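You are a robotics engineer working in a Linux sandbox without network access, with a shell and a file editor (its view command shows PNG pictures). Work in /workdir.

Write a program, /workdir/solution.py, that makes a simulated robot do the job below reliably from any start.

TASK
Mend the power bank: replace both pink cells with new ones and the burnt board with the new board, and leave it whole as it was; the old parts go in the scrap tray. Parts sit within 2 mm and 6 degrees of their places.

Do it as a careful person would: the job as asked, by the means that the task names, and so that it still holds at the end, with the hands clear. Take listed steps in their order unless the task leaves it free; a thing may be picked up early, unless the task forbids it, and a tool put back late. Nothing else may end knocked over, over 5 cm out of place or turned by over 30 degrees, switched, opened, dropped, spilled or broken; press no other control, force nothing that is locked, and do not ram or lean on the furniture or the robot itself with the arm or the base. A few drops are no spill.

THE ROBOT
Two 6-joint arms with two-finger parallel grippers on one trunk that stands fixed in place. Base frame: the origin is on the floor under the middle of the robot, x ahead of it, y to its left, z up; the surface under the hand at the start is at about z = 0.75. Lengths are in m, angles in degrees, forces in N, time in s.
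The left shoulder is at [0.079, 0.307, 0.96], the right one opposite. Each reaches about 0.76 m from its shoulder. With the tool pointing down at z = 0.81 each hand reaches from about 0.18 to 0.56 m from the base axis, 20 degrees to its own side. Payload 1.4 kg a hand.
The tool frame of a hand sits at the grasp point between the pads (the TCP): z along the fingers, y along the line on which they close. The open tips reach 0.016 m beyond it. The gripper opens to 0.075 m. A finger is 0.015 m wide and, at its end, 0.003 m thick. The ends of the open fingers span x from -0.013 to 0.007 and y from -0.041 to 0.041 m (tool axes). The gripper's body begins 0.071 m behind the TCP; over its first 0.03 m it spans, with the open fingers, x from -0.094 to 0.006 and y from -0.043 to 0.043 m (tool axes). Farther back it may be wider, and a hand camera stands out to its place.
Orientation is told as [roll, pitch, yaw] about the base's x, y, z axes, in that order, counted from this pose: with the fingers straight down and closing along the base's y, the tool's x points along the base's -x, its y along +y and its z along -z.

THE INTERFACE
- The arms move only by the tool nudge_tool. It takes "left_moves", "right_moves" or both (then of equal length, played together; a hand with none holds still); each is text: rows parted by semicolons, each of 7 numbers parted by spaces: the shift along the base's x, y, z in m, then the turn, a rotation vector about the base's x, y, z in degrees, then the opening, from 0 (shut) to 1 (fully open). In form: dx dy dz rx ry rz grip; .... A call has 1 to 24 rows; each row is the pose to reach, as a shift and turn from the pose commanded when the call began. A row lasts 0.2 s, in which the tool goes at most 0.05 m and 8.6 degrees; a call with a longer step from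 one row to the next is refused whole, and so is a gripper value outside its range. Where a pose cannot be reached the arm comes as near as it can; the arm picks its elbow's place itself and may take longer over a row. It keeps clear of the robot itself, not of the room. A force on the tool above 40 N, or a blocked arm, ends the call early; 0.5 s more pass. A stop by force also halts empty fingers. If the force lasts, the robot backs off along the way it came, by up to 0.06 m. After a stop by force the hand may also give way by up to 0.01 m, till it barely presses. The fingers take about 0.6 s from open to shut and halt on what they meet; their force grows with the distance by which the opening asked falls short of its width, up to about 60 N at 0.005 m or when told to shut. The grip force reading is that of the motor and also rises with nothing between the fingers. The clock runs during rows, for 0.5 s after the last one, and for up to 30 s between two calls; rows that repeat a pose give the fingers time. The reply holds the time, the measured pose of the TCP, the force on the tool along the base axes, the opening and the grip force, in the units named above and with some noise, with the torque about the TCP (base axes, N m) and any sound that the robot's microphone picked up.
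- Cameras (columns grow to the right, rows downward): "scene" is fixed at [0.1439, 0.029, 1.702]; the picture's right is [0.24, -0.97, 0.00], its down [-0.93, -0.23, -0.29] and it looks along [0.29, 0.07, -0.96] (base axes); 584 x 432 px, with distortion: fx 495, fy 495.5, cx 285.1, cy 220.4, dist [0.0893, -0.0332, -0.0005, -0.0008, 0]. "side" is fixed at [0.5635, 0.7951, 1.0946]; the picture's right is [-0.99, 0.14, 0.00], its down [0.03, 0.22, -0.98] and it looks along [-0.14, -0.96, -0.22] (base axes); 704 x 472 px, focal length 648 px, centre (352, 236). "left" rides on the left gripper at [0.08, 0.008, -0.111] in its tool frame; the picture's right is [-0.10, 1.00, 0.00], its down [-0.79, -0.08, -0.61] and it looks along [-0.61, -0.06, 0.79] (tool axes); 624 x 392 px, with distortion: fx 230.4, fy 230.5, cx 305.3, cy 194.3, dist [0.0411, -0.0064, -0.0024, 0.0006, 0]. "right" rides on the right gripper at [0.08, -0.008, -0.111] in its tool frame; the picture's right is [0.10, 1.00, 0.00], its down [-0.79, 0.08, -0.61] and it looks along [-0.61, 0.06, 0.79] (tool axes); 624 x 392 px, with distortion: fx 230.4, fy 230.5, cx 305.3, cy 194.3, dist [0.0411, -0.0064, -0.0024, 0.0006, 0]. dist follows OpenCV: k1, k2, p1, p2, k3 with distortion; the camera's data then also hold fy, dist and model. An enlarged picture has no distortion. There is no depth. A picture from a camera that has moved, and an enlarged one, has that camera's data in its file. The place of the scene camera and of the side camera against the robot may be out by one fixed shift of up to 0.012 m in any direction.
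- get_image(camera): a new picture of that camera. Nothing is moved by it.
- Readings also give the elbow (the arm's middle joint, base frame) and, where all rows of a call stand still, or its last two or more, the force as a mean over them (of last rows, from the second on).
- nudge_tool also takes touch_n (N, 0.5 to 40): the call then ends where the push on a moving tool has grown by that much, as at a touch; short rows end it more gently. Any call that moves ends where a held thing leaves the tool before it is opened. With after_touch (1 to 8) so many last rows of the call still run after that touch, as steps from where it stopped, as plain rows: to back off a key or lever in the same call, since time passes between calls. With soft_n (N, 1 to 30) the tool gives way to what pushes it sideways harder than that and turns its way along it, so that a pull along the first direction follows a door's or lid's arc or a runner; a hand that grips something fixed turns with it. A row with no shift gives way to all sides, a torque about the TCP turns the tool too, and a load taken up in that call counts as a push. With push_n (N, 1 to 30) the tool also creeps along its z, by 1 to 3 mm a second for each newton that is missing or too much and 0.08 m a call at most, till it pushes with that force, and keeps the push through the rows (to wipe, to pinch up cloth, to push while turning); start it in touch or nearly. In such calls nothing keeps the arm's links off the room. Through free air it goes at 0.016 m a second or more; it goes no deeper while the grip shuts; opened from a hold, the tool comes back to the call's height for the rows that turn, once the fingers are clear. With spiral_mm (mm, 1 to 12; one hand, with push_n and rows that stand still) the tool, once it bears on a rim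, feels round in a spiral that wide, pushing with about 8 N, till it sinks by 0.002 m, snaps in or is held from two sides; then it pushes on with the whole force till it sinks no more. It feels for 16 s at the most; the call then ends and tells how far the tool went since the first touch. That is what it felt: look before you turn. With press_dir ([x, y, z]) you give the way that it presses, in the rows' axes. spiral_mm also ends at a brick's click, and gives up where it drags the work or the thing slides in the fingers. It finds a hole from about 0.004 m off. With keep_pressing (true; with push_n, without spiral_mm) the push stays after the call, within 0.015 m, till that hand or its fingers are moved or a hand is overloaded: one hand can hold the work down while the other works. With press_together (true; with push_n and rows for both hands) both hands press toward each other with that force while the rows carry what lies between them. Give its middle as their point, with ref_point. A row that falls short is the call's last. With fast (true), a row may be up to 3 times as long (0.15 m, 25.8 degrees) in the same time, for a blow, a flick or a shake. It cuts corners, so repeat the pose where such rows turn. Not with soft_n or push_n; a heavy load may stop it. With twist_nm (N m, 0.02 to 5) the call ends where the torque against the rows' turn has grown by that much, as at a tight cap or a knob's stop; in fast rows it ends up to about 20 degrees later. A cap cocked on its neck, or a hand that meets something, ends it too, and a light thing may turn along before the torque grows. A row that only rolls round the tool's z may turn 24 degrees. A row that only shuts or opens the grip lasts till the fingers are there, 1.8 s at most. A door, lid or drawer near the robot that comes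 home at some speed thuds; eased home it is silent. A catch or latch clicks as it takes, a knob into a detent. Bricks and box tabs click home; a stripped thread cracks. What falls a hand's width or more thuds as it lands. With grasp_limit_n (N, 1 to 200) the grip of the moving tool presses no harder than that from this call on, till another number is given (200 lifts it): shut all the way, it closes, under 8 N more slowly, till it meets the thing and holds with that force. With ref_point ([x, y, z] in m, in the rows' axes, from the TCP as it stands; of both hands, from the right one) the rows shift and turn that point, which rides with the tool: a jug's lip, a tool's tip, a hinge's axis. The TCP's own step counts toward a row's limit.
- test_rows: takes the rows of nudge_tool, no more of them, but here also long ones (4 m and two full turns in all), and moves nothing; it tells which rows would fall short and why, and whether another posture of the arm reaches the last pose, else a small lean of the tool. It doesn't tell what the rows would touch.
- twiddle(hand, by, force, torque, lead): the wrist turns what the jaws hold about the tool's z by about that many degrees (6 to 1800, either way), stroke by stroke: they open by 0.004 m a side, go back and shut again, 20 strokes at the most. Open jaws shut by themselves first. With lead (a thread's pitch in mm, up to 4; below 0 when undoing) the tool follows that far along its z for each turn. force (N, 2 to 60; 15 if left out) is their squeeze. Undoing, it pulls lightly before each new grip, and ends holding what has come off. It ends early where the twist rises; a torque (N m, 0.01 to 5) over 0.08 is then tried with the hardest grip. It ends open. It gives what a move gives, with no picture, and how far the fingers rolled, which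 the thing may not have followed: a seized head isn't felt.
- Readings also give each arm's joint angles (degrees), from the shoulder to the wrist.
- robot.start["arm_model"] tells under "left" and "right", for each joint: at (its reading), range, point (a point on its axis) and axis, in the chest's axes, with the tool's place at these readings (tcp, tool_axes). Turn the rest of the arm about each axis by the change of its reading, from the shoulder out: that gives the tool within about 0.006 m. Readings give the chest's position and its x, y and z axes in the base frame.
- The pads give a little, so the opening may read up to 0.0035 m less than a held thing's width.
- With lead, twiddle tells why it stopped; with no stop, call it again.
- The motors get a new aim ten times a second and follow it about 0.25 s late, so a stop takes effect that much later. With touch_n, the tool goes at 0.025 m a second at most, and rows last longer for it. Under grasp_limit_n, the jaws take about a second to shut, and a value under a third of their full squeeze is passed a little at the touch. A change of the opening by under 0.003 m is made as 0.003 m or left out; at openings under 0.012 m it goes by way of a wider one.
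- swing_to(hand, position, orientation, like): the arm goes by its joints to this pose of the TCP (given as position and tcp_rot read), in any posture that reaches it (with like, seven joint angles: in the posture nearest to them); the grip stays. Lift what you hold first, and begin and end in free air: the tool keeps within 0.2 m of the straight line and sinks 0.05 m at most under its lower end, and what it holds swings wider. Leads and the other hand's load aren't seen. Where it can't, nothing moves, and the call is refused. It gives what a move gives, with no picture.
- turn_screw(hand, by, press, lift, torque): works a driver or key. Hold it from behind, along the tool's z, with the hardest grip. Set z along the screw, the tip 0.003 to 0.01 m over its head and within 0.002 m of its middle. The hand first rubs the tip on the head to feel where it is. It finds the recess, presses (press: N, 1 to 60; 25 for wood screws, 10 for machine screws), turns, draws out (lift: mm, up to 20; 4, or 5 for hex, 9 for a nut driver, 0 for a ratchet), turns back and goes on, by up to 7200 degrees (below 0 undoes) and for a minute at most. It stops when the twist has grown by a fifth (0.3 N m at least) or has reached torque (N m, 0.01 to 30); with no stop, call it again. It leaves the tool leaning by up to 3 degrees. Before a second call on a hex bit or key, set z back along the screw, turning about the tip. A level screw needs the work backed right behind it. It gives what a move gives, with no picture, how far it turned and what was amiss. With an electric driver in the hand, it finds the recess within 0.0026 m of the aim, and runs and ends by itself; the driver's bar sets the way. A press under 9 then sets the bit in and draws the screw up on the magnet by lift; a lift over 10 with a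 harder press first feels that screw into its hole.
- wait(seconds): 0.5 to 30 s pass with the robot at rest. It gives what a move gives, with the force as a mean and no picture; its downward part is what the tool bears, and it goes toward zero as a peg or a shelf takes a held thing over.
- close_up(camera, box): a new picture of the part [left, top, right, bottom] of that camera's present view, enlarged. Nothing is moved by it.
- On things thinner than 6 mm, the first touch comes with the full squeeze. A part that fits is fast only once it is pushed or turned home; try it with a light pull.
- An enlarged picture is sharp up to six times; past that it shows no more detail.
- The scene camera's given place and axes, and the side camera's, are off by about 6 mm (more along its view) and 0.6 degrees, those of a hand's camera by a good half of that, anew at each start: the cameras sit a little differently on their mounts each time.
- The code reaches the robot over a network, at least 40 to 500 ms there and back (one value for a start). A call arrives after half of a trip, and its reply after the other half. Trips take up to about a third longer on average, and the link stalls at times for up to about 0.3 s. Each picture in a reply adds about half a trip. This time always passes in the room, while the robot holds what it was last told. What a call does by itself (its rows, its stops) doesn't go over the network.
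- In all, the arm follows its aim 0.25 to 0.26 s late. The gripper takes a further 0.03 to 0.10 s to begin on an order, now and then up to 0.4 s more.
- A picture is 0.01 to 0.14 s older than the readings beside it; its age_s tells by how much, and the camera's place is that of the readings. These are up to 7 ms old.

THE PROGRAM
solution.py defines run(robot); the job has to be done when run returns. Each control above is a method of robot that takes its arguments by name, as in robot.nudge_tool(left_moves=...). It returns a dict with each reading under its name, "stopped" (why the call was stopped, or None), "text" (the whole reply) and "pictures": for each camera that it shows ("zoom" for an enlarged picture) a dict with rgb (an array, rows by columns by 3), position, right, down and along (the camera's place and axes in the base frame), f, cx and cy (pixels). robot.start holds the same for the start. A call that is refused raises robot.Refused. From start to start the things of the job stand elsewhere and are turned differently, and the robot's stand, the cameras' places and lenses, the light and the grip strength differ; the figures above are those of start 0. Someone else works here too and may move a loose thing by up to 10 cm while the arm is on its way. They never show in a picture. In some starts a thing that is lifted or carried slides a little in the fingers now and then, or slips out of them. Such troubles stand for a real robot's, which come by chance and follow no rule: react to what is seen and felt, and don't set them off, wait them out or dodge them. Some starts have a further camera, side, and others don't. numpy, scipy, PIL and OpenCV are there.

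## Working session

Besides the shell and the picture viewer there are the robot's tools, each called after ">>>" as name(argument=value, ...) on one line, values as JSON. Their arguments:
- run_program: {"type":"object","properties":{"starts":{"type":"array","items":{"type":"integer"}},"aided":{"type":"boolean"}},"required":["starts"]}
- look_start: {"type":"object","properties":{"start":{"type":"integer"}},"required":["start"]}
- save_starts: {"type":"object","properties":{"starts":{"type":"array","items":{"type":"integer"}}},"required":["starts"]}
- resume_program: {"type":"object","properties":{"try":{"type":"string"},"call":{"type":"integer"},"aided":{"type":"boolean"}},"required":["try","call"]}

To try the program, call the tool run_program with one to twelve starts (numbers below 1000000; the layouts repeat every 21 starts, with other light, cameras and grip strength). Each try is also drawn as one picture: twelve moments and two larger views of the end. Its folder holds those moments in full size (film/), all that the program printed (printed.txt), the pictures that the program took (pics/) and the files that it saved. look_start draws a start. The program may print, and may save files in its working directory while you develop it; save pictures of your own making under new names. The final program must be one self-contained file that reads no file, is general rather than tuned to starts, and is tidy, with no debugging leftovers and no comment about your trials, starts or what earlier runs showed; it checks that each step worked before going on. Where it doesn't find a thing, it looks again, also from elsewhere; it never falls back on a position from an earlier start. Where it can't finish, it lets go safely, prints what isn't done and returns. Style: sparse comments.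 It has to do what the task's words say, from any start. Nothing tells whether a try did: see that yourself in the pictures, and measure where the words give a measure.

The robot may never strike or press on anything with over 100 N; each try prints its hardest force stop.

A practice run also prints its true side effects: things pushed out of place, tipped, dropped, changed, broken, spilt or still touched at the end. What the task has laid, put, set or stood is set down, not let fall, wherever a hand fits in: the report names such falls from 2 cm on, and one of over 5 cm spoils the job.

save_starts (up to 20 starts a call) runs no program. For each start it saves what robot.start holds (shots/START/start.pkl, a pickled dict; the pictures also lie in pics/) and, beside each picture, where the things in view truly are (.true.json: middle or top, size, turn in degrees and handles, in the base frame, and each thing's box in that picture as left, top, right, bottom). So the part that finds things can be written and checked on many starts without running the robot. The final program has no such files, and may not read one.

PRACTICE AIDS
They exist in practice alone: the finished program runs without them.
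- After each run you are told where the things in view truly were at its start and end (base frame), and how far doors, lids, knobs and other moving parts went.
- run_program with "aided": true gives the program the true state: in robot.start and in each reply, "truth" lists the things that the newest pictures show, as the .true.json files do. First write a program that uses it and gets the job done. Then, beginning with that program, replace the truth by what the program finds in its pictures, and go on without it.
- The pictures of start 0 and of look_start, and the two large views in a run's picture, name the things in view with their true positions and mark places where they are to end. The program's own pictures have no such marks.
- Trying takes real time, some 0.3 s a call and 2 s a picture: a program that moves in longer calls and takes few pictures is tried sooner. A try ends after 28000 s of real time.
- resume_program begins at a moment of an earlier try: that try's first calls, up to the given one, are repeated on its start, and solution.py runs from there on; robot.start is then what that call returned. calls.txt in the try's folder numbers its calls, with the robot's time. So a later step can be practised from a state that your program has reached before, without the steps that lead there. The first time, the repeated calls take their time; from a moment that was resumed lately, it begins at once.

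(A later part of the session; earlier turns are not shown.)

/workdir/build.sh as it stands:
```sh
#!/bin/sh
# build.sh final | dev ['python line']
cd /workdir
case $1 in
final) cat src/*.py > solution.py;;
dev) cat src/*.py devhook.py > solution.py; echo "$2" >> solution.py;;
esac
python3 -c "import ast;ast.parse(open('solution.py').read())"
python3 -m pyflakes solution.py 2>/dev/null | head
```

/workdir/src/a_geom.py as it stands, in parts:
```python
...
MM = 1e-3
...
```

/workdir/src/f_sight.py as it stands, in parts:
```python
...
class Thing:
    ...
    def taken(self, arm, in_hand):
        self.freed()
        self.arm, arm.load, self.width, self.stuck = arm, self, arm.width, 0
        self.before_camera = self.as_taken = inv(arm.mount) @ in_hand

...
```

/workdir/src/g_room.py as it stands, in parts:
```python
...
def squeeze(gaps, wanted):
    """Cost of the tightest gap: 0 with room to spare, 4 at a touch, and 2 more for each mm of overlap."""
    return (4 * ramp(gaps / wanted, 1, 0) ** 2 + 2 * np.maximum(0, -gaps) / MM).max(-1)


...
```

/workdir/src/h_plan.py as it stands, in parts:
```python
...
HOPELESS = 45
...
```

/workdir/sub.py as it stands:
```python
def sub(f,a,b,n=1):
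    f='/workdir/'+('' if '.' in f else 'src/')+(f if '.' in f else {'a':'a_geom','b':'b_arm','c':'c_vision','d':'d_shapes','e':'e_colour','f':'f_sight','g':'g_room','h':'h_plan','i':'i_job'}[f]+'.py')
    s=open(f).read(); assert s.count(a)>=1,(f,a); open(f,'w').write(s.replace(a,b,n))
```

View /workdir/v/a.png

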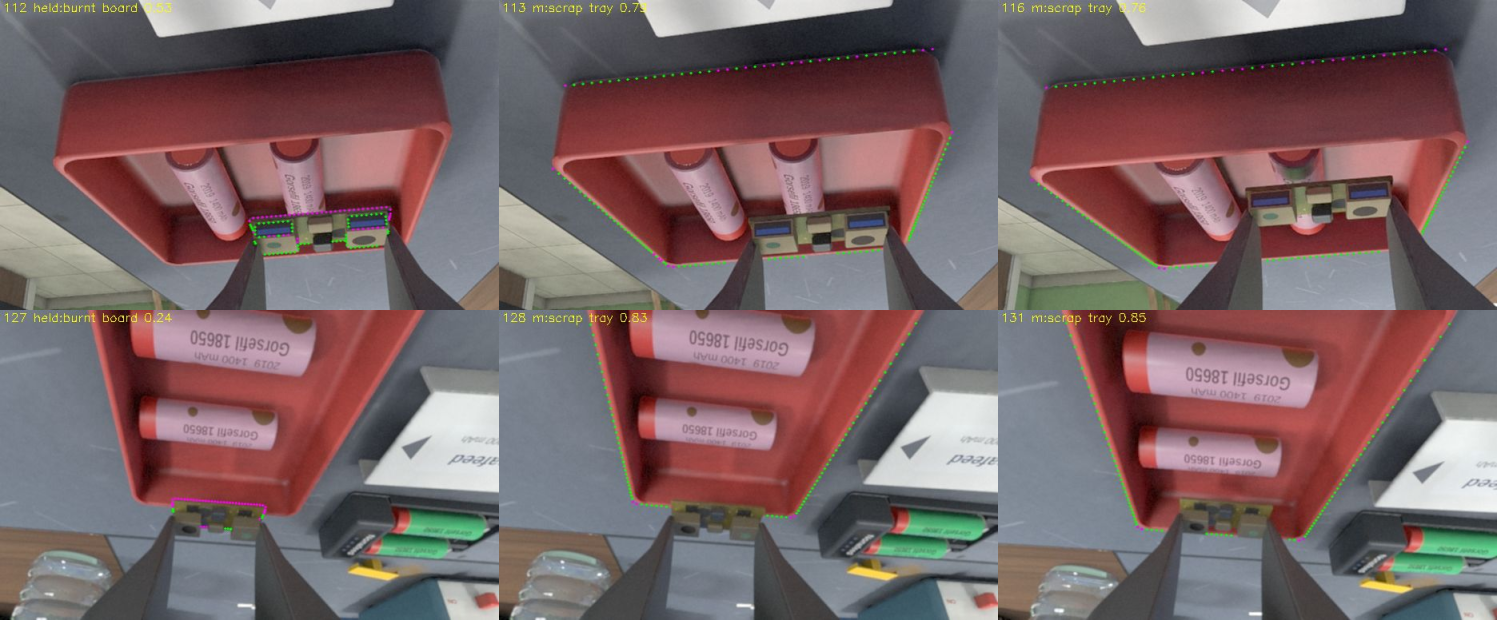

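```bash
cd /workdir && cat > p1.py <<'EOF'
from sub import sub
sub('h','return np.minimum(squeeze(gaps, 6 * MM), 20)','return np.minimum(squeeze(gaps, 6 * MM) * 2, HOPELESS)')
sub('f','''self.arm, arm.load, self.width, self.stuck = arm, self, arm.width, 0''','''self.arm, arm.load, self.width = arm, self, arm.width''')
sub('f','self.lost, self.width, self.stuck = True, 0.0, 0','self.lost, self.width = True, 0.0\n        self.stuck = self.balked = 0')
sub('i','''        part.taken(arm, in_hand)
        self.link.unsnapped = max''','''        part.taken(arm, in_hand)
        part.stuck = 0
        self.link.unsnapped = max''')
sub('i','''> min(7 + 5 * self.setbacks, 22):
''','''> min(7 + 7 * thing.balked, 21):
            thing.balked += 1
''')
sub('i','''        for shift in (0, -1.2, 1.2):
''','''        for attempt, shift in enumerate((0, 0, -0.8, 0.8)):
''')
sub('i','            if shift == 0:\n','            if attempt == 0:\n')
sub('b','for _ in range(int(height / 4)):','for _ in range(int((height - 4) / 4)):')
EOF
python3 p1.py && ./build.sh dev 'DEV["keep"]=1'
```

```text
(no output)
```

>>> run_program(starts=[0,13,17,19,8,5,6,15,35,38,40,21], aided=true)

```text
start 0: the program ran to its end; ended at 967 s after 670 calls; force stops 0; side effects: none; picture: runs/042_start0/film.png
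truly, at the start (base frame, m): power bank case middle [0.455, -0.157, 0.763], turned -107.0 degrees; new board middle [0.521, 0.118, 0.766], turned -146.0 degrees; new green cell middle [0.629, 0.052, 0.759], turned 116.0 degrees; new green cell middle [0.519, -0.003, 0.759], turned 127.0 degrees; white power bank lid middle [0.46, -0.144, 0.768], turned -107.0 degrees; burnt board middle [0.471, -0.108, 0.763], turned -107.0 degrees; scrap tray top [0.368, -0.04, 0.754], turned -66.0 degrees; large water bottle middle [0.366, -0.395, 0.907], turned -95.0 degrees; red scrap tray middle [0.368, -0.04, 0.765], turned -66.0 degrees; clear swing hood middle [0.474, -0.575, 0.943], turned to -0.0 degrees (shut 0.0, open 72.0); white glue spreader middle [0.629, -0.29, 0.753], turned -127.0 degrees; blue swing-hood box middle [0.482, -0.583, 0.912], turned -135.0 degrees; tall black gift box lid middle [0.563, -0.543, 0.946], turned -135.0 degrees; tall black gift box middle [0.563, -0.543, 0.92], turned -135.0 degrees; warmer switch middle [0.637, -0.051, 0.783], slid to -0.0 (shut 0.0, open 0.016); white spares tray middle [0.547, 0.15, 0.756], turned -146.0 degrees
truly, at the end (base frame, m): power bank case middle [0.46, -0.155, 0.763], turned -108.0 degrees; new board middle [0.475, -0.107, 0.763], turned -109.0 degrees; new green cell middle [0.444, -0.15, 0.763], turned -108.0 degrees; new green cell middle [0.475, -0.16, 0.763], turned -107.0 degrees; white power bank lid middle [0.464, -0.142, 0.768], turned -108.0 degrees; pink cell middle [0.401, -0.036, 0.763], turned -51.0 degrees; pink cell middle [0.371, -0.051, 0.763], turned -66.0 degrees; burnt board middle [0.344, -0.053, 0.758], turned 24.0 degrees; scrap tray top [0.371, -0.042, 0.754], turned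 -66.0 degrees; blue bottle cap middle [0.366, -0.395, 1.061], turned -95.0 degrees; large water bottle middle [0.366, -0.395, 0.907], turned -95.0 degrees; clear swing hood middle [0.474, -0.575, 0.943], turned to -0.0 degrees (shut 0.0, open 72.0); blue swing-hood box middle [0.482, -0.583, 0.912], turned -135.0 degrees; tall black gift box lid middle [0.563, -0.543, 0.946], turned -135.0 degrees; white lotion bottle cap middle [0.482, -0.68, 1.048], turned -108.0 degrees; steel wristwatch middle [0.35, -0.685, 0.899], turned -107.0 degrees
truly, parts that move: clear swing hood turns from 0 (shut) to 72 (open) degrees: -0 at the start, -0 to -0 on the way, -0 at the end; warmer switch slides from 0 (shut) to 16 (open) mm: -0 at the start, -0 to -0 on the way, -0 at the end
Setback: the new cell is not to be seen
The power bank is mended.
troubles 1 calls 670 pics 166 real 901 cpu 109

start 13: the program ran to its end; ended at 2357 s after 1386 calls; force stops 0; side effects: none; picture: runs/042_start13/film.png
truly, at the start (base frame, m): power bank case middle [0.503, -0.114, 0.763], turned -154.0 degrees; new board middle [0.487, 0.141, 0.766], turned -142.0 degrees; new green cell middle [0.556, 0.063, 0.759], turned 62.0 degrees; new green cell middle [0.582, 0.296, 0.759], turned -47.0 degrees; white power bank lid middle [0.516, -0.108, 0.768], turned -154.0 degrees; burnt board middle [0.549, -0.092, 0.763], turned -154.0 degrees; scrap tray top [0.354, -0.037, 0.754], turned 50.0 degrees; large water bottle middle [0.366, -0.325, 0.907], turned -95.0 degrees; blue bottle cap middle [0.366, -0.325, 1.061], turned -95.0 degrees; red scrap tray middle [0.354, -0.037, 0.765], turned 50.0 degrees; clear swing hood middle [0.473, -0.505, 0.943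], turned to -0.0 degrees (shut 0.0, open 72.0); blue swing-hood box middle [0.482, -0.512, 0.912], turned -135.0 degrees; tall black gift box lid middle [0.563, -0.472, 0.946], turned -135.0 degrees; tall black gift box middle [0.563, -0.472, 0.92], turned -135.0 degrees; white glue spreader middle [0.629, -0.22, 0.753], turned -127.0 degrees; white spares tray middle [0.511, 0.174, 0.756], turned -142.0 degrees
truly, at the end (base frame, m): power bank case middle [0.467, 0.006, 0.763], turned -59.0 degrees; new board middle [0.487, 0.141, 0.766], turned -142.0 degrees; new green cell middle [0.481, 0.015, 0.765], turned -60.0 degrees; new green cell middle [0.582, 0.296, 0.759], turned -47.0 degrees; yellow cell clip middle [0.417, 0.079, 0.757], turned -64.0 degrees; white power bank lid middle [0.337, -0.161, 0.759], turned -31.0 degrees; pink cell middle [0.363, -0.063, 0.763], turned -119.0 degrees; pink cell middle [0.453, -0.003, 0.763], turned -59.0 degrees; burnt board middle [0.44, 0.049, 0.763], turned -59.0 degrees; scrap tray top [0.347, -0.043, 0.754], turned 47.0 degrees; blue bottle cap middle [0.366, -0.325, 1.061], turned -95.0 degrees; large water bottle middle [0.366, -0.325, 0.907], turned -95.0 degrees; clear swing hood middle [0.473, -0.505, 0.943], turned to -0.0 degrees (shut 0.0, open 72.0); white lotion bottle cap middle [0.482, -0.609, 1.048], turned -108.0 degrees; blue swing-hood box middle [0.482, -0.512, 0.912], turned -135.0 degrees; steel wristwatch middle [0.35, -0.615, 0.899], turned -107.0 degrees
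truly, parts that move: clear swing hood turns from 0 (shut) to 72 (open) degrees: -0 at the start, -0 to -0 on the way, -0 at the end; watch bracelet end turns from 0 (shut) to 100 (open) degrees: -0 at the start, -0 to -0 on the way, -0 at the end; warmer switch slides from 0 (shut) to 16 (open) mm: -0 at the start, -0 to -0 on the way, -0 at the end
Setback: the power bank is not to be seen
Setback: the power bank is not to be seen
Setback: the power bank cannot be found
Setback: the power bank is not to be seen
Setback: the power bank cannot be found
Setback: the power bank cannot be found
Setback: the new cell is not to be seen
Setback: the power bank is not to be seen
Setback: the power bank cannot be found
Setback: the power bank cannot be found
Setback: the power bank is not to be seen
Setback: the power bank cannot be found
Setback: the power bank cannot be found
Setback: the new cell is not to be seen
Setback: the power bank is not to be seen
Setback: the power bank cannot be found
Setback: the power bank cannot be found
Setback: the power bank is not to be seen
Setback: the power bank cannot be found
Setback: the power bank cannot be found
Giving up: the power bank cannot be found
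Not done: the pink cell is not in the scrap tray; the burnt board is not in the scrap tray; the new cell is not in its place; the new cell is not in its place; the new board is not in its place; the cell clip is not in its place; the lid is not in its place; the power bank is not back where it lay.
troubles 20 calls 1386 pics 753 real 2850 cpu 700

start 17: the program ran to its end; ended at 524 s after 329 calls; force stops 0; side effects: none; picture: runs/042_start17/film.png
truly, at the start (base frame, m): power bank case middle [0.55, 0.118, 0.763], turned -47.0 degrees; new board middle [0.489, 0.03, 0.766], turned -45.0 degrees; new green cell middle [0.342, 0.031, 0.759], turned -42.0 degrees; new green cell middle [0.675, 0.042, 0.759], turned -68.0 degrees; white power bank lid middle [0.541, 0.128, 0.768], turned -47.0 degrees; burnt board middle [0.516, 0.155, 0.763], turned -47.0 degrees; scrap tray top [0.638, -0.13, 0.754], turned -57.0 degrees; kitchen scale tare button middle [0.176, 0.523, 0.819], slid to -0.0 (shut 0.0, open 0.002); water-damaged green board middle [0.289, 0.495, 0.802], turned -41.0 degrees; antistatic brush middle [0.26, 0.401, 0.804], turned -41.0 degrees; kitchen scale middle [0.198, 0.622, 0.809], turned -45.0 degrees; clear beaker middle [0.382, 0.389, 0.853], turned -45.0 degrees; bath start key middle [0.428, 0.533, 0.85], slid to -0.0 (shut 0.0, open 0.002); bath lid middle [0.465, 0.607, 0.915], turned to -0.0 degrees (shut 0.0, open 105.0); grey tool pot middle [0.467, 0.453, 0.84], turned -45.0 degrees; ultrasonic bath middle [0.461, 0.603, 0.855], turned -45.0 degrees
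truly, at the end (base frame, m): power bank case middle [0.376, 0.126, 0.763], turned 40.0 degrees; new board middle [0.489, 0.03, 0.766], turned -45.0 degrees; new green cell middle [0.365, 0.139, 0.764], turned 40.0 degrees; new green cell middle [0.675, 0.042, 0.759], turned -68.0 degrees; yellow cell clip middle [0.478, 0.191, 0.757], turned 60.0 degrees; white power bank lid middle [0.54, -0.049, 0.759], turned 46.0 degrees; pink cell middle [0.647, -0.107, 0.763], turned 33.0 degrees; pink cell middle [0.67, -0.143, 0.763], turned 33.0 degrees; burnt board middle [0.337, 0.094, 0.763], turned 40.0 degrees; scrap tray top [0.639, -0.129, 0.754], turned -57.0 degrees; clear beaker middle [0.382, 0.389, 0.853], turned -45.0 degrees; antistatic brush middle [0.26, 0.401, 0.804], turned -41.0 degrees; water-damaged green board middle [0.289, 0.495, 0.802], turned -41.0 degrees; kitchen scale tare button middle [0.176, 0.523, 0.819], slid to -0.0 (shut 0.0, open 0.002); grey tool pot middle [0.467, 0.453, 0.84], turned -45.0 degrees; bath start key middle [0.428, 0.533, 0.85], slid to -0.0 (shut 0.0, open 0.002)
truly, parts that move: kitchen scale tare button slides from 0 (shut) to 2 (open) mm: -0 at the start, -0 to -0 on the way, -0 at the end; bath start key slides from 0 (shut) to 2 (open) mm: -0 at the start, -0 to -0 on the way, -0 at the end; bath lid turns from 0 (shut) to 105 (open) degrees: -0 at the start, -0 to -0 on the way, -0 at the end; warmer switch slides from 0 (shut) to 16 (open) mm: -0 at the start, -0 to -0 on the way, -0 at the end
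Setback: no hand can take the new cell where it has to go
Setback: no hand can take the new cell where it has to go
Setback: no hand can take the new cell where it has to go
Setback: no hand can take the new cell where it has to go
Setback: no hand can take the new cell where it has to go
Setback: no hand can take the new cell where it has to go
Setback: no hand can take the new cell where it has to go
Giving up: no hand can take the new cell where it has to go
Not done: the burnt board is not in the scrap tray; the new cell is not in its place; the new board is not in its place; the cell clip is not in its place; the lid is not in its place; the power bank is not back where it lay.
troubles 7 calls 329 pics 78 real 526 cpu 70

start 19: the program ran to its end; ended at 870 s after 625 calls; force stops 0; side effects: none; picture: runs/042_start19/film.png
truly, at the start (base frame, m): power bank case middle [0.45, -0.155, 0.763], turned -103.0 degrees; new board middle [0.282, 0.0, 0.766], turned -115.0 degrees; new green cell middle [0.338, -0.097, 0.759], turned 164.0 degrees; new green cell middle [0.302, 0.243, 0.759], turned -30.0 degrees; white power bank lid middle [0.453, -0.141, 0.768], turned -103.0 degrees; scrap tray top [0.305, -0.215, 0.754], turned -90.0 degrees; white spares tray middle [0.289, 0.041, 0.756], turned -115.0 degrees; red scrap tray middle [0.305, -0.215, 0.765], turned -90.0 degrees; blue bottle cap middle [0.538, -0.371, 1.061], turned -50.0 degrees; large water bottle middle [0.538, -0.371, 0.907], turned -50.0 degrees; warmer switch middle [0.487, 0.064, 0.783], slid to -0.0 (shut 0.0, open 0.016); screen warmer middle [0.57, 0.13, 0.785], turned -90.0 degrees; blue opening pick middle [0.489, 0.285, 0.75], turned -81.0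 degrees; blue opening pick middle [0.529, 0.286, 0.75], turned -100.0 degrees
truly, at the end (base frame, m): power bank case middle [0.446, -0.156, 0.763], turned -102.0 degrees; new board middle [0.456, -0.106, 0.763], turned -101.0 degrees; new green cell middle [0.462, -0.159, 0.763], turned -102.0 degrees; new green cell middle [0.43, -0.152, 0.763], turned -102.0 degrees; white power bank lid middle [0.449, -0.142, 0.768], turned -102.0 degrees; pink cell middle [0.31, -0.221, 0.763], turned -89.0 degrees; pink cell middle [0.277, -0.222, 0.763], turned -90.0 degrees; burnt board middle [0.345, -0.216, 0.758], turned 1.0 degrees; scrap tray top [0.306, -0.217, 0.754], turned -90.0 degrees; blue bottle cap middle [0.538, -0.371, 1.061], turned -50.0 degrees; large water bottle middle [0.538, -0.371, 0.907], turned -50.0 degrees; clear beaker middle [0.495, 0.405, 0.853], turned -90.0 degrees; antistatic brush middle [0.418, 0.499, 0.804], turned -86.0 degrees; red scrap tray middle [0.306, -0.217, 0.765], turned -90.0 degrees; blue opening pick middle [0.489, 0.285, 0.75], turned -81.0 degrees; grey tool pot middle [0.6, 0.39, 0.84], turned -90.0 degrees
truly, parts that move: warmer switch slides from 0 (shut) to 16 (open) mm: -0 at the start, -0 to -0 on the way, -0 at the end
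Setback: the new cell is not to be seen
The power bank is mended.
troubles 1 calls 625 pics 156 real 846 cpu 101

start 8: the program ran to its end; ended at 1175 s after 809 calls; force stops 0; side effects: none; picture: runs/042_start8/film.png
truly, at the start (base frame, m): power bank case middle [0.383, -0.085, 0.763], turned -144.0 degrees; new board middle [0.375, 0.048, 0.766], turned -90.0 degrees; new green cell middle [0.482, 0.102, 0.759], turned -25.0 degrees; new green cell middle [0.402, 0.265, 0.759], turned 160.0 degrees; white power bank lid middle [0.395, -0.076, 0.768], turned -144.0 degrees; burnt board middle [0.425, -0.055, 0.763], turned -144.0 degrees; scrap tray top [0.535, -0.17, 0.754], turned -172.0 degrees; white spares tray middle [0.363, 0.088, 0.756], turned -90.0 degrees; red scrap tray middle [0.535, -0.17, 0.765], turned -172.0 degrees; warmer switch middle [0.587, 0.064, 0.783], slid to -0.0 (shut 0.0, open 0.016); blue bottle cap middle [0.638, -0.371, 1.061], turned -50.0 degrees; large water bottle middle [0.638, -0.371, 0.907], turned -50.0 degrees
truly, at the end (base frame, m): power bank case middle [0.415, -0.093, 0.763], turned -144.0 degrees; new board middle [0.456, -0.062, 0.763], turned -144.0 degrees; new green cell middle [0.405, -0.08, 0.763], turned -144.0 degrees; new green cell middle [0.425, -0.106, 0.763], turned -143.0 degrees; white power bank lid middle [0.426, -0.084, 0.768], turned -143.0 degrees; pink cell middle [0.535, -0.141, 0.763], turned -172.0 degrees; pink cell middle [0.545, -0.196, 0.763], turned 7.0 degrees; burnt board middle [0.536, -0.166, 0.758], turned 97.0 degrees; scrap tray top [0.536, -0.17, 0.754], turned -172.0 degrees; blue bottle cap middle [0.638, -0.371, 1.061], turned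 -50.0 degrees; antistatic brush middle [0.518, 0.499, 0.804], turned -86.0 degrees; large water bottle middle [0.638, -0.371, 0.907], turned -50.0 degrees; clear beaker middle [0.595, 0.405, 0.853], turned -90.0 degrees
truly, parts that move: warmer switch slides from 0 (shut) to 16 (open) mm: -0 at the start, -0 to -0 on the way, -0 at the end
Setback: something is in the way of the power bank
Setback: the power bank is not to be seen
The power bank is mended.
troubles 2 calls 809 pics 201 real 1040 cpu 138

start 5: the program ran to its end; ended at 1187 s after 771 calls; force stops 0; side effects: none; picture: runs/042_start5/film.png
truly, at the start (base frame, m): power bank case middle [0.444, -0.125, 0.763], turned 178.0 degrees; new board middle [0.527, 0.183, 0.766], turned -131.0 degrees; new green cell middle [0.582, 0.08, 0.759], turned 164.0 degrees; new green cell middle [0.632, 0.134, 0.759], turned -23.0 degrees; white power bank lid middle [0.458, -0.125, 0.768], turned 178.0 degrees; burnt board middle [0.494, -0.127, 0.763], turned 178.0 degrees; scrap tray top [0.392, 0.08, 0.754], turned -154.0 degrees; blue bottle cap middle [0.366, -0.325, 1.061], turned -95.0 degrees; large water bottle middle [0.366, -0.325, 0.907], turned -95.0 degrees; clear swing hood middle [0.473, -0.505, 0.943], turned to -0.0 degrees (shut 0.0, open 72.0); blue swing-hood box middle [0.482, -0.512, 0.912], turned -135.0 degrees; tall black gift box lid middle [0.563, -0.472, 0.946], turned -135.0 degrees; tall black gift box middle [0.563, -0.472, 0.92], turned -135.0 degrees; red scrap tray middle [0.392, 0.08, 0.765], turned -154.0 degrees; white glue spreader middle [0.629, -0.22, 0.753], turned -127.0 degrees; white spares tray middle [0.544, 0.221, 0.756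], turned -131.0 degrees
truly, at the end (base frame, m): power bank case middle [0.436, -0.122, 0.763], turned 178.0 degrees; new board middle [0.487, -0.123, 0.763], turned 178.0 degrees; new green cell middle [0.435, -0.138, 0.763], turned 178.0 degrees; new green cell middle [0.436, -0.105, 0.763], turned 179.0 degrees; white power bank lid middle [0.45, -0.122, 0.768], turned 178.0 degrees; pink cell middle [0.406, 0.089, 0.763], turned 20.0 degrees; pink cell middle [0.4, 0.116, 0.763], turned 25.0 degrees; burnt board middle [0.404, 0.055, 0.758], turned 115.0 degrees; scrap tray top [0.398, 0.088, 0.754], turned -155.0 degrees; blue bottle cap middle [0.366, -0.325, 1.061], turned -95.0 degrees; large water bottle middle [0.366, -0.325, 0.907], turned -95.0 degrees; clear swing hood middle [0.473, -0.505, 0.943], turned to -0.0 degrees (shut 0.0, open 72.0); white lotion bottle cap middle [0.482, -0.609, 1.048], turned -108.0 degrees; blue swing-hood box middle [0.482, -0.512, 0.912], turned -135.0 degrees; steel wristwatch middle [0.35, -0.615, 0.899], turned -107.0 degrees; tall black gift box lid middle [0.563, -0.472, 0.946], turned -135.0 degrees
truly, parts that move: clear swing hood turns from 0 (shut) to 72 (open) degrees: -0 at the start, -0 to -0 on the way, -0 at the end; watch bracelet end turns from 0 (shut) to 100 (open) degrees: -0 at the start, -0 to -0 on the way, -0 at the end; warmer switch slides from 0 (shut) to 16 (open) mm: -0 at the start, -0 to -0 on the way, -0 at the end
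Setback: something is in the way of the pink cell
Setback: something is in the way of the pink cell
Setback: the scrap tray is not to be seen
Setback: something is in the way of the burnt board
The power bank is mended.
troubles 4 calls 771 pics 192 real 1058 cpu 123

start 6: the program ran to its end; ended at 959 s after 660 calls; force stops 0; side effects: none; picture: runs/042_start6/film.png
truly, at the start (base frame, m): power bank case middle [0.523, -0.149, 0.763], turned -100.0 degrees; new board middle [0.62, 0.11, 0.766], turned -144.0 degrees; new green cell middle [0.469, 0.116, 0.759], turned -133.0 degrees; new green cell middle [0.618, -0.069, 0.759], turned -55.0 degrees; white power bank lid middle [0.525, -0.135, 0.768], turned -100.0 degrees; burnt board middle [0.532, -0.098, 0.763], turned -100.0 degrees; scrap tray top [0.426, -0.041, 0.754], turned 126.0 degrees; blue bottle cap middle [0.436, -0.325, 1.061], turned -95.0 degrees; large water bottle middle [0.436, -0.325, 0.907], turned -95.0 degrees; red scrap tray middle [0.426, -0.041, 0.765], turned 126.0 degrees; clear swing hood middle [0.544, -0.505, 0.943], turned to -0.0 degrees (shut 0.0, open 72.0); blue swing-hood box middle [0.552, -0.512, 0.912], turned -135.0 degrees
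truly, at the end (base frame, m): power bank case middle [0.501, -0.146, 0.763], turned -101.0 degrees; new board middle [0.511, -0.096, 0.763], turned -103.0 degrees; new green cell middle [0.517, -0.149, 0.763], turned -101.0 degrees; new green cell middle [0.485, -0.143, 0.763], turned -101.0 degrees; white power bank lid middle [0.504, -0.132, 0.768], turned -102.0 degrees; pink cell middle [0.406, -0.024, 0.763], turned 37.0 degrees; pink cell middle [0.425, -0.05, 0.763], turned 36.0 degrees; burnt board middle [0.452, -0.01, 0.758], turned 37.0 degrees; scrap tray top [0.419, -0.034, 0.754], turned 126.0 degrees; blue bottle cap middle [0.436, -0.325, 1.061], turned -95.0 degrees; large water bottle middle [0.436, -0.325, 0.907], turned -95.0 degrees; clear swing hood middle [0.544, -0.505, 0.943], turned to -0.0 degrees (shut 0.0, open 72.0); steel wristwatch middle [0.42, -0.615, 0.899], turned -107.0 degrees; white lotion bottle cap middle [0.553, -0.609, 1.048], turned -108.0 degrees; blue swing-hood box middle [0.552, -0.512, 0.912], turned -135.0 degrees; watch bracelet end middle [0.451, -0.624, 0.897], turned to -0.0 degrees (shut 0.0, open 100.0)
truly, parts that move: clear swing hood turns from 0 (shut) to 72 (open) degrees: -0 at the start, -0 to -0 on the way, -0 at the end; watch bracelet end turns from 0 (shut) to 100 (open) degrees: -0 at the start, -0 to -0 on the way, -0 at the end; warmer switch slides from 0 (shut) to 16 (open) mm: -0 at the start, -0 to -0 on the way, -0 at the end
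Setback: the fingers do not get down beside the new board
The power bank is mended.
troubles 1 calls 660 pics 161 real 898 cpu 104

start 15: the program ran to its end; ended at 946 s after 596 calls; force stops 0; side effects: none; picture: runs/042_start15/film.png
truly, at the start (base frame, m): power bank case middle [0.342, 0.027, 0.763], turned -131.0 degrees; new board middle [0.427, 0.14, 0.766], turned -89.0 degrees; new green cell middle [0.505, -0.012, 0.759], turned -37.0 degrees; new green cell middle [0.282, 0.271, 0.759], turned -120.0 degrees; white power bank lid middle [0.351, 0.037, 0.768], turned -131.0 degrees; scrap tray top [0.355, -0.115, 0.754], turned -90.0 degrees; red scrap tray middle [0.355, -0.115, 0.765], turned -90.0 degrees; white spares tray middle [0.414, 0.18, 0.756], turned -89.0 degrees; large water bottle middle [0.588, -0.271, 0.907], turned -50.0 degrees; blue bottle cap middle [0.588, -0.271, 1.061], turned -50.0 degrees; warmer switch middle [0.537, 0.164, 0.783], slid to -0.0 (shut 0.0, open 0.016); screen warmer middle [0.62, 0.23, 0.785], turned -90.0 degrees; blue opening pick middle [0.539, 0.385, 0.75], turned -81.0 degrees
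truly, at the end (base frame, m): power bank case middle [0.342, 0.021, 0.763], turned -131.0 degrees; new board middle [0.375, 0.059, 0.763], turned -131.0 degrees; new green cell middle [0.329, 0.031, 0.763], turned -131.0 degrees; new green cell middle [0.354, 0.01, 0.763], turned -130.0 degrees; white power bank lid middle [0.351, 0.031, 0.768], turned -130.0 degrees; pink cell middle [0.36, -0.123, 0.763], turned -75.0 degrees; pink cell middle [0.328, -0.12, 0.763], turned -73.0 degrees; burnt board middle [0.395, -0.12, 0.758], turned 0.0 degrees; scrap tray top [0.356, -0.117, 0.754], turned -90.0 degrees; blue bottle cap middle [0.588, -0.271, 1.061], turned -50.0 degrees; large water bottle middle [0.588, -0.271, 0.907], turned -50.0 degrees; clear beaker middle [0.545, 0.505, 0.853], turned -90.0 degrees; white spares tray middle [0.414, 0.18, 0.756], turned -89.0 degrees; red scrap tray middle [0.356, -0.117, 0.765], turned -90.0 degrees; antistatic brush middle [0.468, 0.599, 0.804], turned -86.0 degrees
truly, parts that move: warmer switch slides from 0 (shut) to 16 (open) mm: -0 at the start, -0 to -0 on the way, -0 at the end
The power bank is mended.
troubles 0 calls 596 pics 152 real 904 cpu 95

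start 35: the program ran to its end; ended at 909 s after 632 calls; force stops 0; side effects: none; picture: runs/042_start35/film.png
truly, at the start (base frame, m): power bank case middle [0.486, -0.126, 0.763], turned -108.0 degrees; new board middle [0.356, 0.023, 0.766], turned -88.0 degrees; new green cell middle [0.253, -0.158, 0.759], turned -65.0 degrees; new green cell middle [0.32, -0.055, 0.759], turned 174.0 degrees; white power bank lid middle [0.49, -0.112, 0.768], turned -108.0 degrees; scrap tray top [0.305, -0.265, 0.754], turned -90.0 degrees; red scrap tray middle [0.305, -0.265, 0.765], turned -90.0 degrees; white spares tray middle [0.343, 0.062, 0.756], turned -88.0 degrees; warmer switch middle [0.487, 0.014, 0.783], slid to -0.0 (shut 0.0, open 0.016); large water bottle middle [0.538, -0.421, 0.907], turned -50.0 degrees; blue bottle cap middle [0.538, -0.421, 1.061], turned -50.0 degrees; screen warmer middle [0.57, 0.08, 0.785], turned -90.0 degrees; blue opening pick middle [0.489, 0.235, 0.75], turned -81.0 degrees; blue opening pick middle [0.529, 0.236, 0.75], turned -100.0 degrees; white glue spreader middle [0.65, -0.161, 0.753], turned -82.0 degrees; clear beaker middle [0.495, 0.355, 0.853], turned -90.0 degrees
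truly, at the end (base frame, m): power bank case middle [0.484, -0.144, 0.763], turned -108.0 degrees; new board middle [0.5, -0.095, 0.763], turned -108.0 degrees; new green cell middle [0.468, -0.139, 0.763], turned -108.0 degrees; new green cell middle [0.499, -0.149, 0.763], turned -108.0 degrees; white power bank lid middle [0.488, -0.131, 0.768], turned -107.0 degrees; pink cell middle [0.277, -0.273, 0.763], turned -90.0 degrees; pink cell middle [0.317, -0.275, 0.763], turned -89.0 degrees; burnt board middle [0.342, -0.268, 0.758], turned 180.0 degrees; scrap tray top [0.306, -0.267, 0.754], turned -90.0 degrees; blue bottle cap middle [0.538, -0.421, 1.061], turned -50.0 degrees; clear beaker middle [0.495, 0.355, 0.853], turned -90.0 degrees; antistatic brush middle [0.418, 0.449, 0.804], turned -86.0 degrees; large water bottle middle [0.538, -0.421, 0.907], turned -50.0 degrees; red scrap tray middle [0.306, -0.267, 0.765], turned -90.0 degrees; water-damaged green board middle [0.505, 0.495, 0.802], turned -86.0 degrees; kitchen scale tare button middle [0.444, 0.595, 0.819], slid to -0.0 (shut 0.0, open 0.002)
truly, parts that move: warmer switch slides from 0 (shut) to 16 (open) mm: -0 at the start, -0 to -0 on the way, -0 at the end; kitchen scale tare button slides from 0 (shut) to 2 (open) mm: -0 at the start, -0 to -0 on the way, -0 at the end; bath start key slides from 0 (shut) to 2 (open) mm: -0 at the start, -0 to -0 on the way, -0 at the end
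The power bank is mended.
troubles 0 calls 632 pics 159 real 854 cpu 95

start 38: the program ran to its end; ended at 695 s after 419 calls; force stops 0; side effects: none; picture: runs/042_start38/film.png
truly, at the start (base frame, m): power bank case middle [0.55, 0.117, 0.763], turned -47.0 degrees; new board middle [0.489, 0.03, 0.766], turned -45.0 degrees; new green cell middle [0.342, 0.031, 0.759], turned -43.0 degrees; new green cell middle [0.675, 0.042, 0.759], turned -68.0 degrees; white power bank lid middle [0.541, 0.128, 0.768], turned -47.0 degrees; burnt board middle [0.516, 0.155, 0.763], turned -47.0 degrees; scrap tray top [0.638, -0.13, 0.754], turned -57.0 degrees; clear beaker middle [0.382, 0.389, 0.853], turned -45.0 degrees; antistatic brush middle [0.26, 0.401, 0.804], turned -41.0 degrees; blue opening pick middle [0.462, 0.3, 0.75], turned -36.0 degrees; grey tool pot middle [0.467, 0.453, 0.84], turned -45.0 degrees; blue opening pick middle [0.49, 0.328, 0.75], turned -55.0 degrees; blue opening pick middle [0.518, 0.357, 0.75], turned -50.0 degrees; white spares tray middle [0.453, 0.049, 0.756], turned -45.0 degrees; water-damaged green board middle [0.29, 0.495, 0.802], turned -41.0 degrees; bath start key middle [0.428, 0.532, 0.85], slid to -0.0 (shut 0.0, open 0.002)
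truly, at the end (base frame, m): power bank case middle [0.376, 0.129, 0.763], turned 39.0 degrees; new board middle [0.489, 0.03, 0.766], turned -45.0 degrees; new green cell middle [0.366, 0.141, 0.764], turned 40.0 degrees; new green cell middle [0.675, 0.042, 0.759], turned -68.0 degrees; yellow cell clip middle [0.479, 0.192, 0.757], turned 62.0 degrees; white power bank lid middle [0.542, -0.049, 0.759], turned 46.0 degrees; pink cell middle [0.646, -0.109, 0.763], turned 32.0 degrees; pink cell middle [0.671, -0.143, 0.763], turned 33.0 degrees; burnt board middle [0.337, 0.096, 0.763], turned 39.0 degrees; scrap tray top [0.639, -0.13, 0.754], turned -57.0 degrees; clear beaker middle [0.382, 0.389, 0.853], turned -45.0 degrees; antistatic brush middle [0.26, 0.401, 0.804], turned -41.0 degrees; water-damaged green board middle [0.29, 0.495, 0.802], turned -41.0 degrees; kitchen scale tare button middle [0.176, 0.523, 0.819], slid to -0.0 (shut 0.0, open 0.002); grey tool pot middle [0.467, 0.453, 0.84], turned -45.0 degrees; bath start key middle [0.428, 0.532, 0.85], slid to -0.0 (shut 0.0, open 0.002)
truly, parts that move: bath start key slides from 0 (shut) to 2 (open) mm: -0 at the start, -0 to -0 on the way, -0 at the end; bath lid turns from 0 (shut) to 105 (open) degrees: -0 at the start, -0 to -0 on the way, -0 at the end; kitchen scale tare button slides from 0 (shut) to 2 (open) mm: -0 at the start, -0 to -0 on the way, -0 at the end; warmer switch slides from 0 (shut) to 16 (open) mm: -0 at the start, -0 to -0 on the way, 0 at the end
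Setback: the fingers do not get down beside the new cell
Setback: the fingers do not get down beside the new cell
Setback: the fingers do not get down beside the new cell
Setback: the fingers do not get down beside the new cell
Setback: the fingers do not get down beside the new cell
Setback: no hand can take the new cell where it has to go
Setback: no hand can take the new cell where it has to go
Giving up: no hand can take the new cell where it has to go
Not done: the burnt board is not in the scrap tray; the new cell is not in its place; the new board is not in its place; the cell clip is not in its place; the lid is not in its place; the power bank is not back where it lay.
troubles 7 calls 419 pics 106 real 632 cpu 71

start 40: the program ran to its end; ended at 962 s after 670 calls; force stops 0; side effects: none; picture: runs/042_start40/film.png
truly, at the start (base frame, m): power bank case middle [0.45, -0.155, 0.763], turned -103.0 degrees; new board middle [0.282, 0.0, 0.766], turned -115.0 degrees; new green cell middle [0.338, -0.097, 0.759], turned 164.0 degrees; new green cell middle [0.302, 0.243, 0.759], turned -30.0 degrees; white power bank lid middle [0.453, -0.141, 0.768], turned -103.0 degrees; burnt board middle [0.461, -0.105, 0.763], turned -103.0 degrees; scrap tray top [0.305, -0.215, 0.754], turned -90.0 degrees; white spares tray middle [0.289, 0.041, 0.756], turned -115.0 degrees; red scrap tray middle [0.305, -0.215, 0.765], turned -90.0 degrees; large water bottle middle [0.538, -0.371, 0.907], turned -50.0 degrees; blue bottle cap middle [0.538, -0.371, 1.061], turned -50.0 degrees; warmer switch middle [0.487, 0.064, 0.783], slid to -0.0 (shut 0.0, open 0.016); screen warmer middle [0.57, 0.13, 0.785], turned -90.0 degrees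; blue opening pick middle [0.489, 0.285, 0.75], turned -81.0 degrees; blue opening pick middle [0.529, 0.286, 0.75], turned -100.0 degrees; white glue spreader middle [0.65, -0.111, 0.753], turned -82.0 degrees
truly, at the end (base frame, m): power bank case middle [0.437, -0.167, 0.763], turned -102.0 degrees; new board middle [0.448, -0.118, 0.763], turned -101.0 degrees; new green cell middle [0.421, -0.164, 0.763], turned -102.0 degrees; new green cell middle [0.453, -0.171, 0.763], turned -102.0 degrees; white power bank lid middle [0.44, -0.154, 0.768], turned -102.0 degrees; pink cell middle [0.281, -0.233, 0.763], turned -103.0 degrees; pink cell middle [0.337, -0.222, 0.763], turned -89.0 degrees; burnt board middle [0.317, -0.225, 0.758], turned 1.0 degrees; scrap tray top [0.308, -0.226, 0.754], turned -89.0 degrees; blue bottle cap middle [0.538, -0.371, 1.061], turned -50.0 degrees; large water bottle middle [0.538, -0.371, 0.907], turned -50.0 degrees; clear beaker middle [0.495, 0.405, 0.853], turned -90.0 degrees; red scrap tray middle [0.308, -0.226, 0.765], turned -89.0 degrees; antistatic brush middle [0.418, 0.499, 0.804], turned -86.0 degrees; blue opening pick middle [0.489, 0.285, 0.75], turned -81.0 degrees; grey tool pot middle [0.6, 0.39, 0.84], turned -90.0 degrees
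truly, parts that move: warmer switch slides from 0 (shut) to 16 (open) mm: -0 at the start, -0 to -0 on the way, -0 at the end
Setback: something is in the way of the pink cell
Setback: the pink cell slipped from the fingers
Setback: something is in the way of the burnt board
Setback: something is in the way of the burnt board
The power bank is mended.
troubles 4 calls 670 pics 164 real 896 cpu 109

start 21: the program ran to its end; ended at 1062 s after 679 calls; force stops 0; side effects: none; picture: runs/042_start21/film.png
truly, at the start (base frame, m): power bank case middle [0.455, -0.157, 0.763], turned -107.0 degrees; new board middle [0.521, 0.118, 0.766], turned -146.0 degrees; new green cell middle [0.629, 0.052, 0.759], turned 116.0 degrees; new green cell middle [0.519, -0.003, 0.759], turned 127.0 degrees; white power bank lid middle [0.46, -0.144, 0.768], turned -107.0 degrees; burnt board middle [0.471, -0.108, 0.763], turned -107.0 degrees; scrap tray top [0.368, -0.04, 0.754], turned -66.0 degrees; large water bottle middle [0.366, -0.395, 0.907], turned -95.0 degrees; blue bottle cap middle [0.366, -0.395, 1.061], turned -95.0 degrees; red scrap tray middle [0.368, -0.04, 0.765], turned -66.0 degrees; clear swing hood middle [0.474, -0.575, 0.943], turned to -0.0 degrees (shut 0.0, open 72.0); white glue spreader middle [0.629, -0.29, 0.753], turned -127.0 degrees; blue swing-hood box middle [0.482, -0.583, 0.912], turned -135.0 degrees; tall black gift box lid middle [0.563, -0.543, 0.946], turned -135.0 degrees; tall black gift box middle [0.563, -0.543, 0.92], turned -135.0 degrees; warmer switch middle [0.637, -0.051, 0.783], slid to -0.0 (shut 0.0, open 0.016)
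truly, at the end (base frame, m): power bank case middle [0.461, -0.149, 0.763], turned -108.0 degrees; new board middle [0.477, -0.101, 0.763], turned -108.0 degrees; new green cell middle [0.445, -0.144, 0.763], turned -108.0 degrees; new green cell middle [0.476, -0.154, 0.763], turned -108.0 degrees; white power bank lid middle [0.465, -0.136, 0.768], turned -108.0 degrees; pink cell middle [0.402, -0.039, 0.763], turned -48.0 degrees; pink cell middle [0.373, -0.05, 0.763], turned -63.0 degrees; burnt board middle [0.353, -0.053, 0.758], turned 27.0 degrees; scrap tray top [0.382, -0.039, 0.754], turned -64.0 degrees; blue bottle cap middle [0.366, -0.395, 1.061], turned -95.0 degrees; large water bottle middle [0.366, -0.395, 0.907], turned -95.0 degrees; clear swing hood middle [0.474, -0.575, 0.943], turned to -0.0 degrees (shut 0.0, open 72.0); blue swing-hood box middle [0.482, -0.583, 0.912], turned -135.0 degrees; tall black gift box lid middle [0.563, -0.543, 0.946], turned -135.0 degrees; white lotion bottle cap middle [0.482, -0.68, 1.048], turned -108.0 degrees; steel wristwatch middle [0.35, -0.685, 0.899], turned -107.0 degrees
truly, parts that move: clear swing hood turns from 0 (shut) to 72 (open) degrees: -0 at the start, -0 to -0 on the way, -0 at the end; warmer switch slides from 0 (shut) to 16 (open) mm: -0 at the start, -0 to -0 on the way, -0 at the end
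Setback: a pose is out of reach
The power bank is mended.
troubles 1 calls 679 pics 168 real 948 cpu 108
```

```bash
cd /workdir && mkdir -p snap/042 && cp src/* snap/042/ && grep -n -m3 '!!' runs/042_start13/log.txt; head -75 runs/042_start13/log.txt | grep -v "^    wait" | cut -c1-150
```

```text
158:  !! c291 the power bank is not to be seen
281:  !! c359 the power bank is not to be seen
408:  !! c425 the power bank cannot be found
    f1 l see_fingers: 0.82 115 [ 3.8 3.1 -2.9 0. -0.2 0.2]
    f2 r see_fingers: 0.67 106 [ 4.4 2.7 0.1 0.2 -0.2 0.4]
    f3 l see_fingers: 0.86 83 [-0. -0.5 0.4 0. -0.2 -0.2]
    f4 r see_fingers: 0.80 79 [-0.8 -0.3 -0.1 -0.2 -0.3 -0.1]
    f5 s spot:power bank 0.95 309 [-0.3 2.8 3.4 0.2 -0. -3.7]
    f6 s spot:power bank 0.35 73 [-0.3 3. -0.4 0.1 -0.1 -3.8]
    f7 s spot:power bank 0.58 157 [ 1.4 3.6 3.6 0.5 -0.5 -3.7]
    f8 s spot:power bank 0.75 225 [ 0.8 1.3 3.5 0.4 -0.4 -3.7]
    f9 s spot:scrap tray 0.85 132 [-0. -2.1 -7.3 -1.4 1.2 -0.1]
    f10 s spot:scrap tray 0.85 132 [-0. -2.1 -7.3 -1.4 1.2 -0.1]
    f11 s spot:scrap tray 0.85 132 [-0. -2.1 -7.3 -1.4 1.2 -0.1]
    f12 s spot:new cell 0.87 102 [ 0.5 0. 8.6 -3.6 2. 1.8]
    f13 s spot:new cell 0.70 82 [-0. 0.9 16.7 5.6 5.3 2.6]
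    f14 s spot:new cell 0.70 82 [-4. -7.1 16.8 5.8 5.8 2.6]
    f15 s spot:new cell 0.85 95 [ 0. -1.2 16.4 1.3 1.2 3.3]
    f16 s spot:new cell 0.64 75 [ 1.3 -0.8 7.4 0.6 0.5 3.1]
    f17 s spot:new cell 0.64 75 [-4.7 7.1 7.8 0.7 0.6 3.1]
    f18 s spot:new board 0.78 93 [ 0.7 -1. 21.5 -3.3 4.3 -2.5]
    f19 s spot:new board 0.17 29 [ 8.5 3.1 4.9 -0.1 1.8 11.9]
    f20 s spot:new board 0.45 82 [ 6.8 4. 17.8 -1.8 3.3 -2.4]
PICK_UP c28 power bank [right cost 0.8 B tilt -25 roll 0 last [490. -20.] -70]
  way right cost 0.0 top 373
    f21 r see_fingers: 0.85 125 [ 0.3 0.5 -0.3 0.1 0. -0. ]
    f22 r m:power bank 0.91 244 [-12.6 9.9 -3.1 -0.3 2.2 -0.4]
    f23 r m:power bank 0.85 217 [-0.5 2.4 -0.6 -0.2 0.2 0.2]
    f24 r m:power bank 0.80 205 [ 0.1 1.6 -0.3 0.1 0.1 0.1]
    f25 r m:power bank 0.81 189 [ 1.3 0.4 -0.4 0. 0.3 -0. ]
    f26 r m:power bank 0.83 192 [ 0.4 1. -0.3 -0.1 0.1 0. ]
  down [-0.3 -1.2 -1.2 -0.1 0.2 0.1] q [ 22. 37. 108. 12. 88. -4.] F [ 0.4 0.3 -1.2]
  grip 0 -> 57.3
    f27 r held:power bank 0.21 61 [-3.5 1.2 0.7 0.8 0.9 1.5]
    f28 r held:power bank 0.26 68 [-22.4 -5.5 9.8 1.6 2.9 4.7]
SET_DOWN c52 power bank [490. -20.] -70 
  way right cost 0.3 top 48
  down [ 1.5 -2.2 1. -0.4 -0.6 -0.1] q [ 23. 64. 55. 62. 65. -87.] F [ 0.2 0.6 -1.6]
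  press 4 [ 0. 0. -9.8 0. 0. 0. ] -> [-0.2 -0.8 -0.6 -0.2 -0.1 -0. ] over 16
  grip 67 -> 67.2
    f29 r m:power bank 0.87 232 [-1. 1.3 2.7 0.5 -0.1 -0.3]
PULL_OUT c67 lid [left cost 4.7 A tilt -30 roll 0 mat [ 340. -160.] -30]
HOLD_CASE c67 right [54. -5.] -120 
  way right cost 0.0 top 100
    f30 r m:power bank 0.93 376 [ 4.5 -3.7 -1. -0.1 0.2 -0.3]
    f31 r m:power bank 0.92 367 [ 0.4 -0.7 -0.8 0. 0.2 0.1]
  down [ 0.1 1.4 -0.2 0.4 0.1 -0.1] q [15. 57. 72. 36. 58. 31.] F [ 0.5 0.8 -1.3]
  press 18  -> [-0.6 -1.7 -3.9 -0.6 0. 0.1] over 88
  way left cost 0.0 top 367
    f32 l see_fingers: 0.82 119 [-0. 0.5 -0.5 0. 0. 0.1]
    f33 l m:power bank 0.92 183 [-9.4 -4.1 6.2 -0.6 -1.2 0.4]
    f34 l m:power bank 0.93 235 [-1.9 0.5 0. -0.7 -1.8 0.3]
    f35 l m:power bank 0.86 255 [-0.8 0.1 0.1 -0.5 -1.1 0.2]
    f36 l m:power bank 0.86 257 [-0.4 0.2 -0.1 -0. -0.7 0.1]
    f37 l m:power bank 0.86 263 [-0.1 0.1 -0.3 -0.1 -0.4 0.1]
  down [-0.1 -1. 0. -0. 0.2 0.2] q [ 33. 49. 82. 23. 73. -33.] F [ 0. -0.2 -0. ]
  grip 0 -> 57.3
  >> c102 nudge_tool  heard: pop
  way right cost 0.0 top 375
    f38 l held:lid 0.89 166 [ 0.4 0.9 0.3 -0. -0.1 0. ]
SET_DOWN c110 lid [ 340. -160.] -30 
  way left cost 0.0 top 82
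  down [ 3.9 -3. 3.9 -0.6 -0.9 0.1] q [ 62. 54. 75. 23. 104. 27.] F [ 1.2 -0.8 -4. ]
  press 4 z 4.0 -> z 3.4 over 26
  grip 67 -> 67.2
    f39 l m:lid 0.94 200 [ 1.8 -1.3 5.4 -0.9 -0.5 0.2]
PULL_OUT c123 cell clip [left cost 4.0 A tilt -35 roll 0 mat [420.  80.] -75]
HOLD_CASE c123 right [54. -5.] -120 
  way left cost 0.0 top 372
  way right cost 0.2 top 377
    f40 r m:power bank 0.85 551 [ 5.2 -0.4 1.2 0.4 0.2 -0.6]
    f41 r m:power bank 0.85 532 [ 1.4 -1.4 -0.1 0.4 0.2 -0.2]
```

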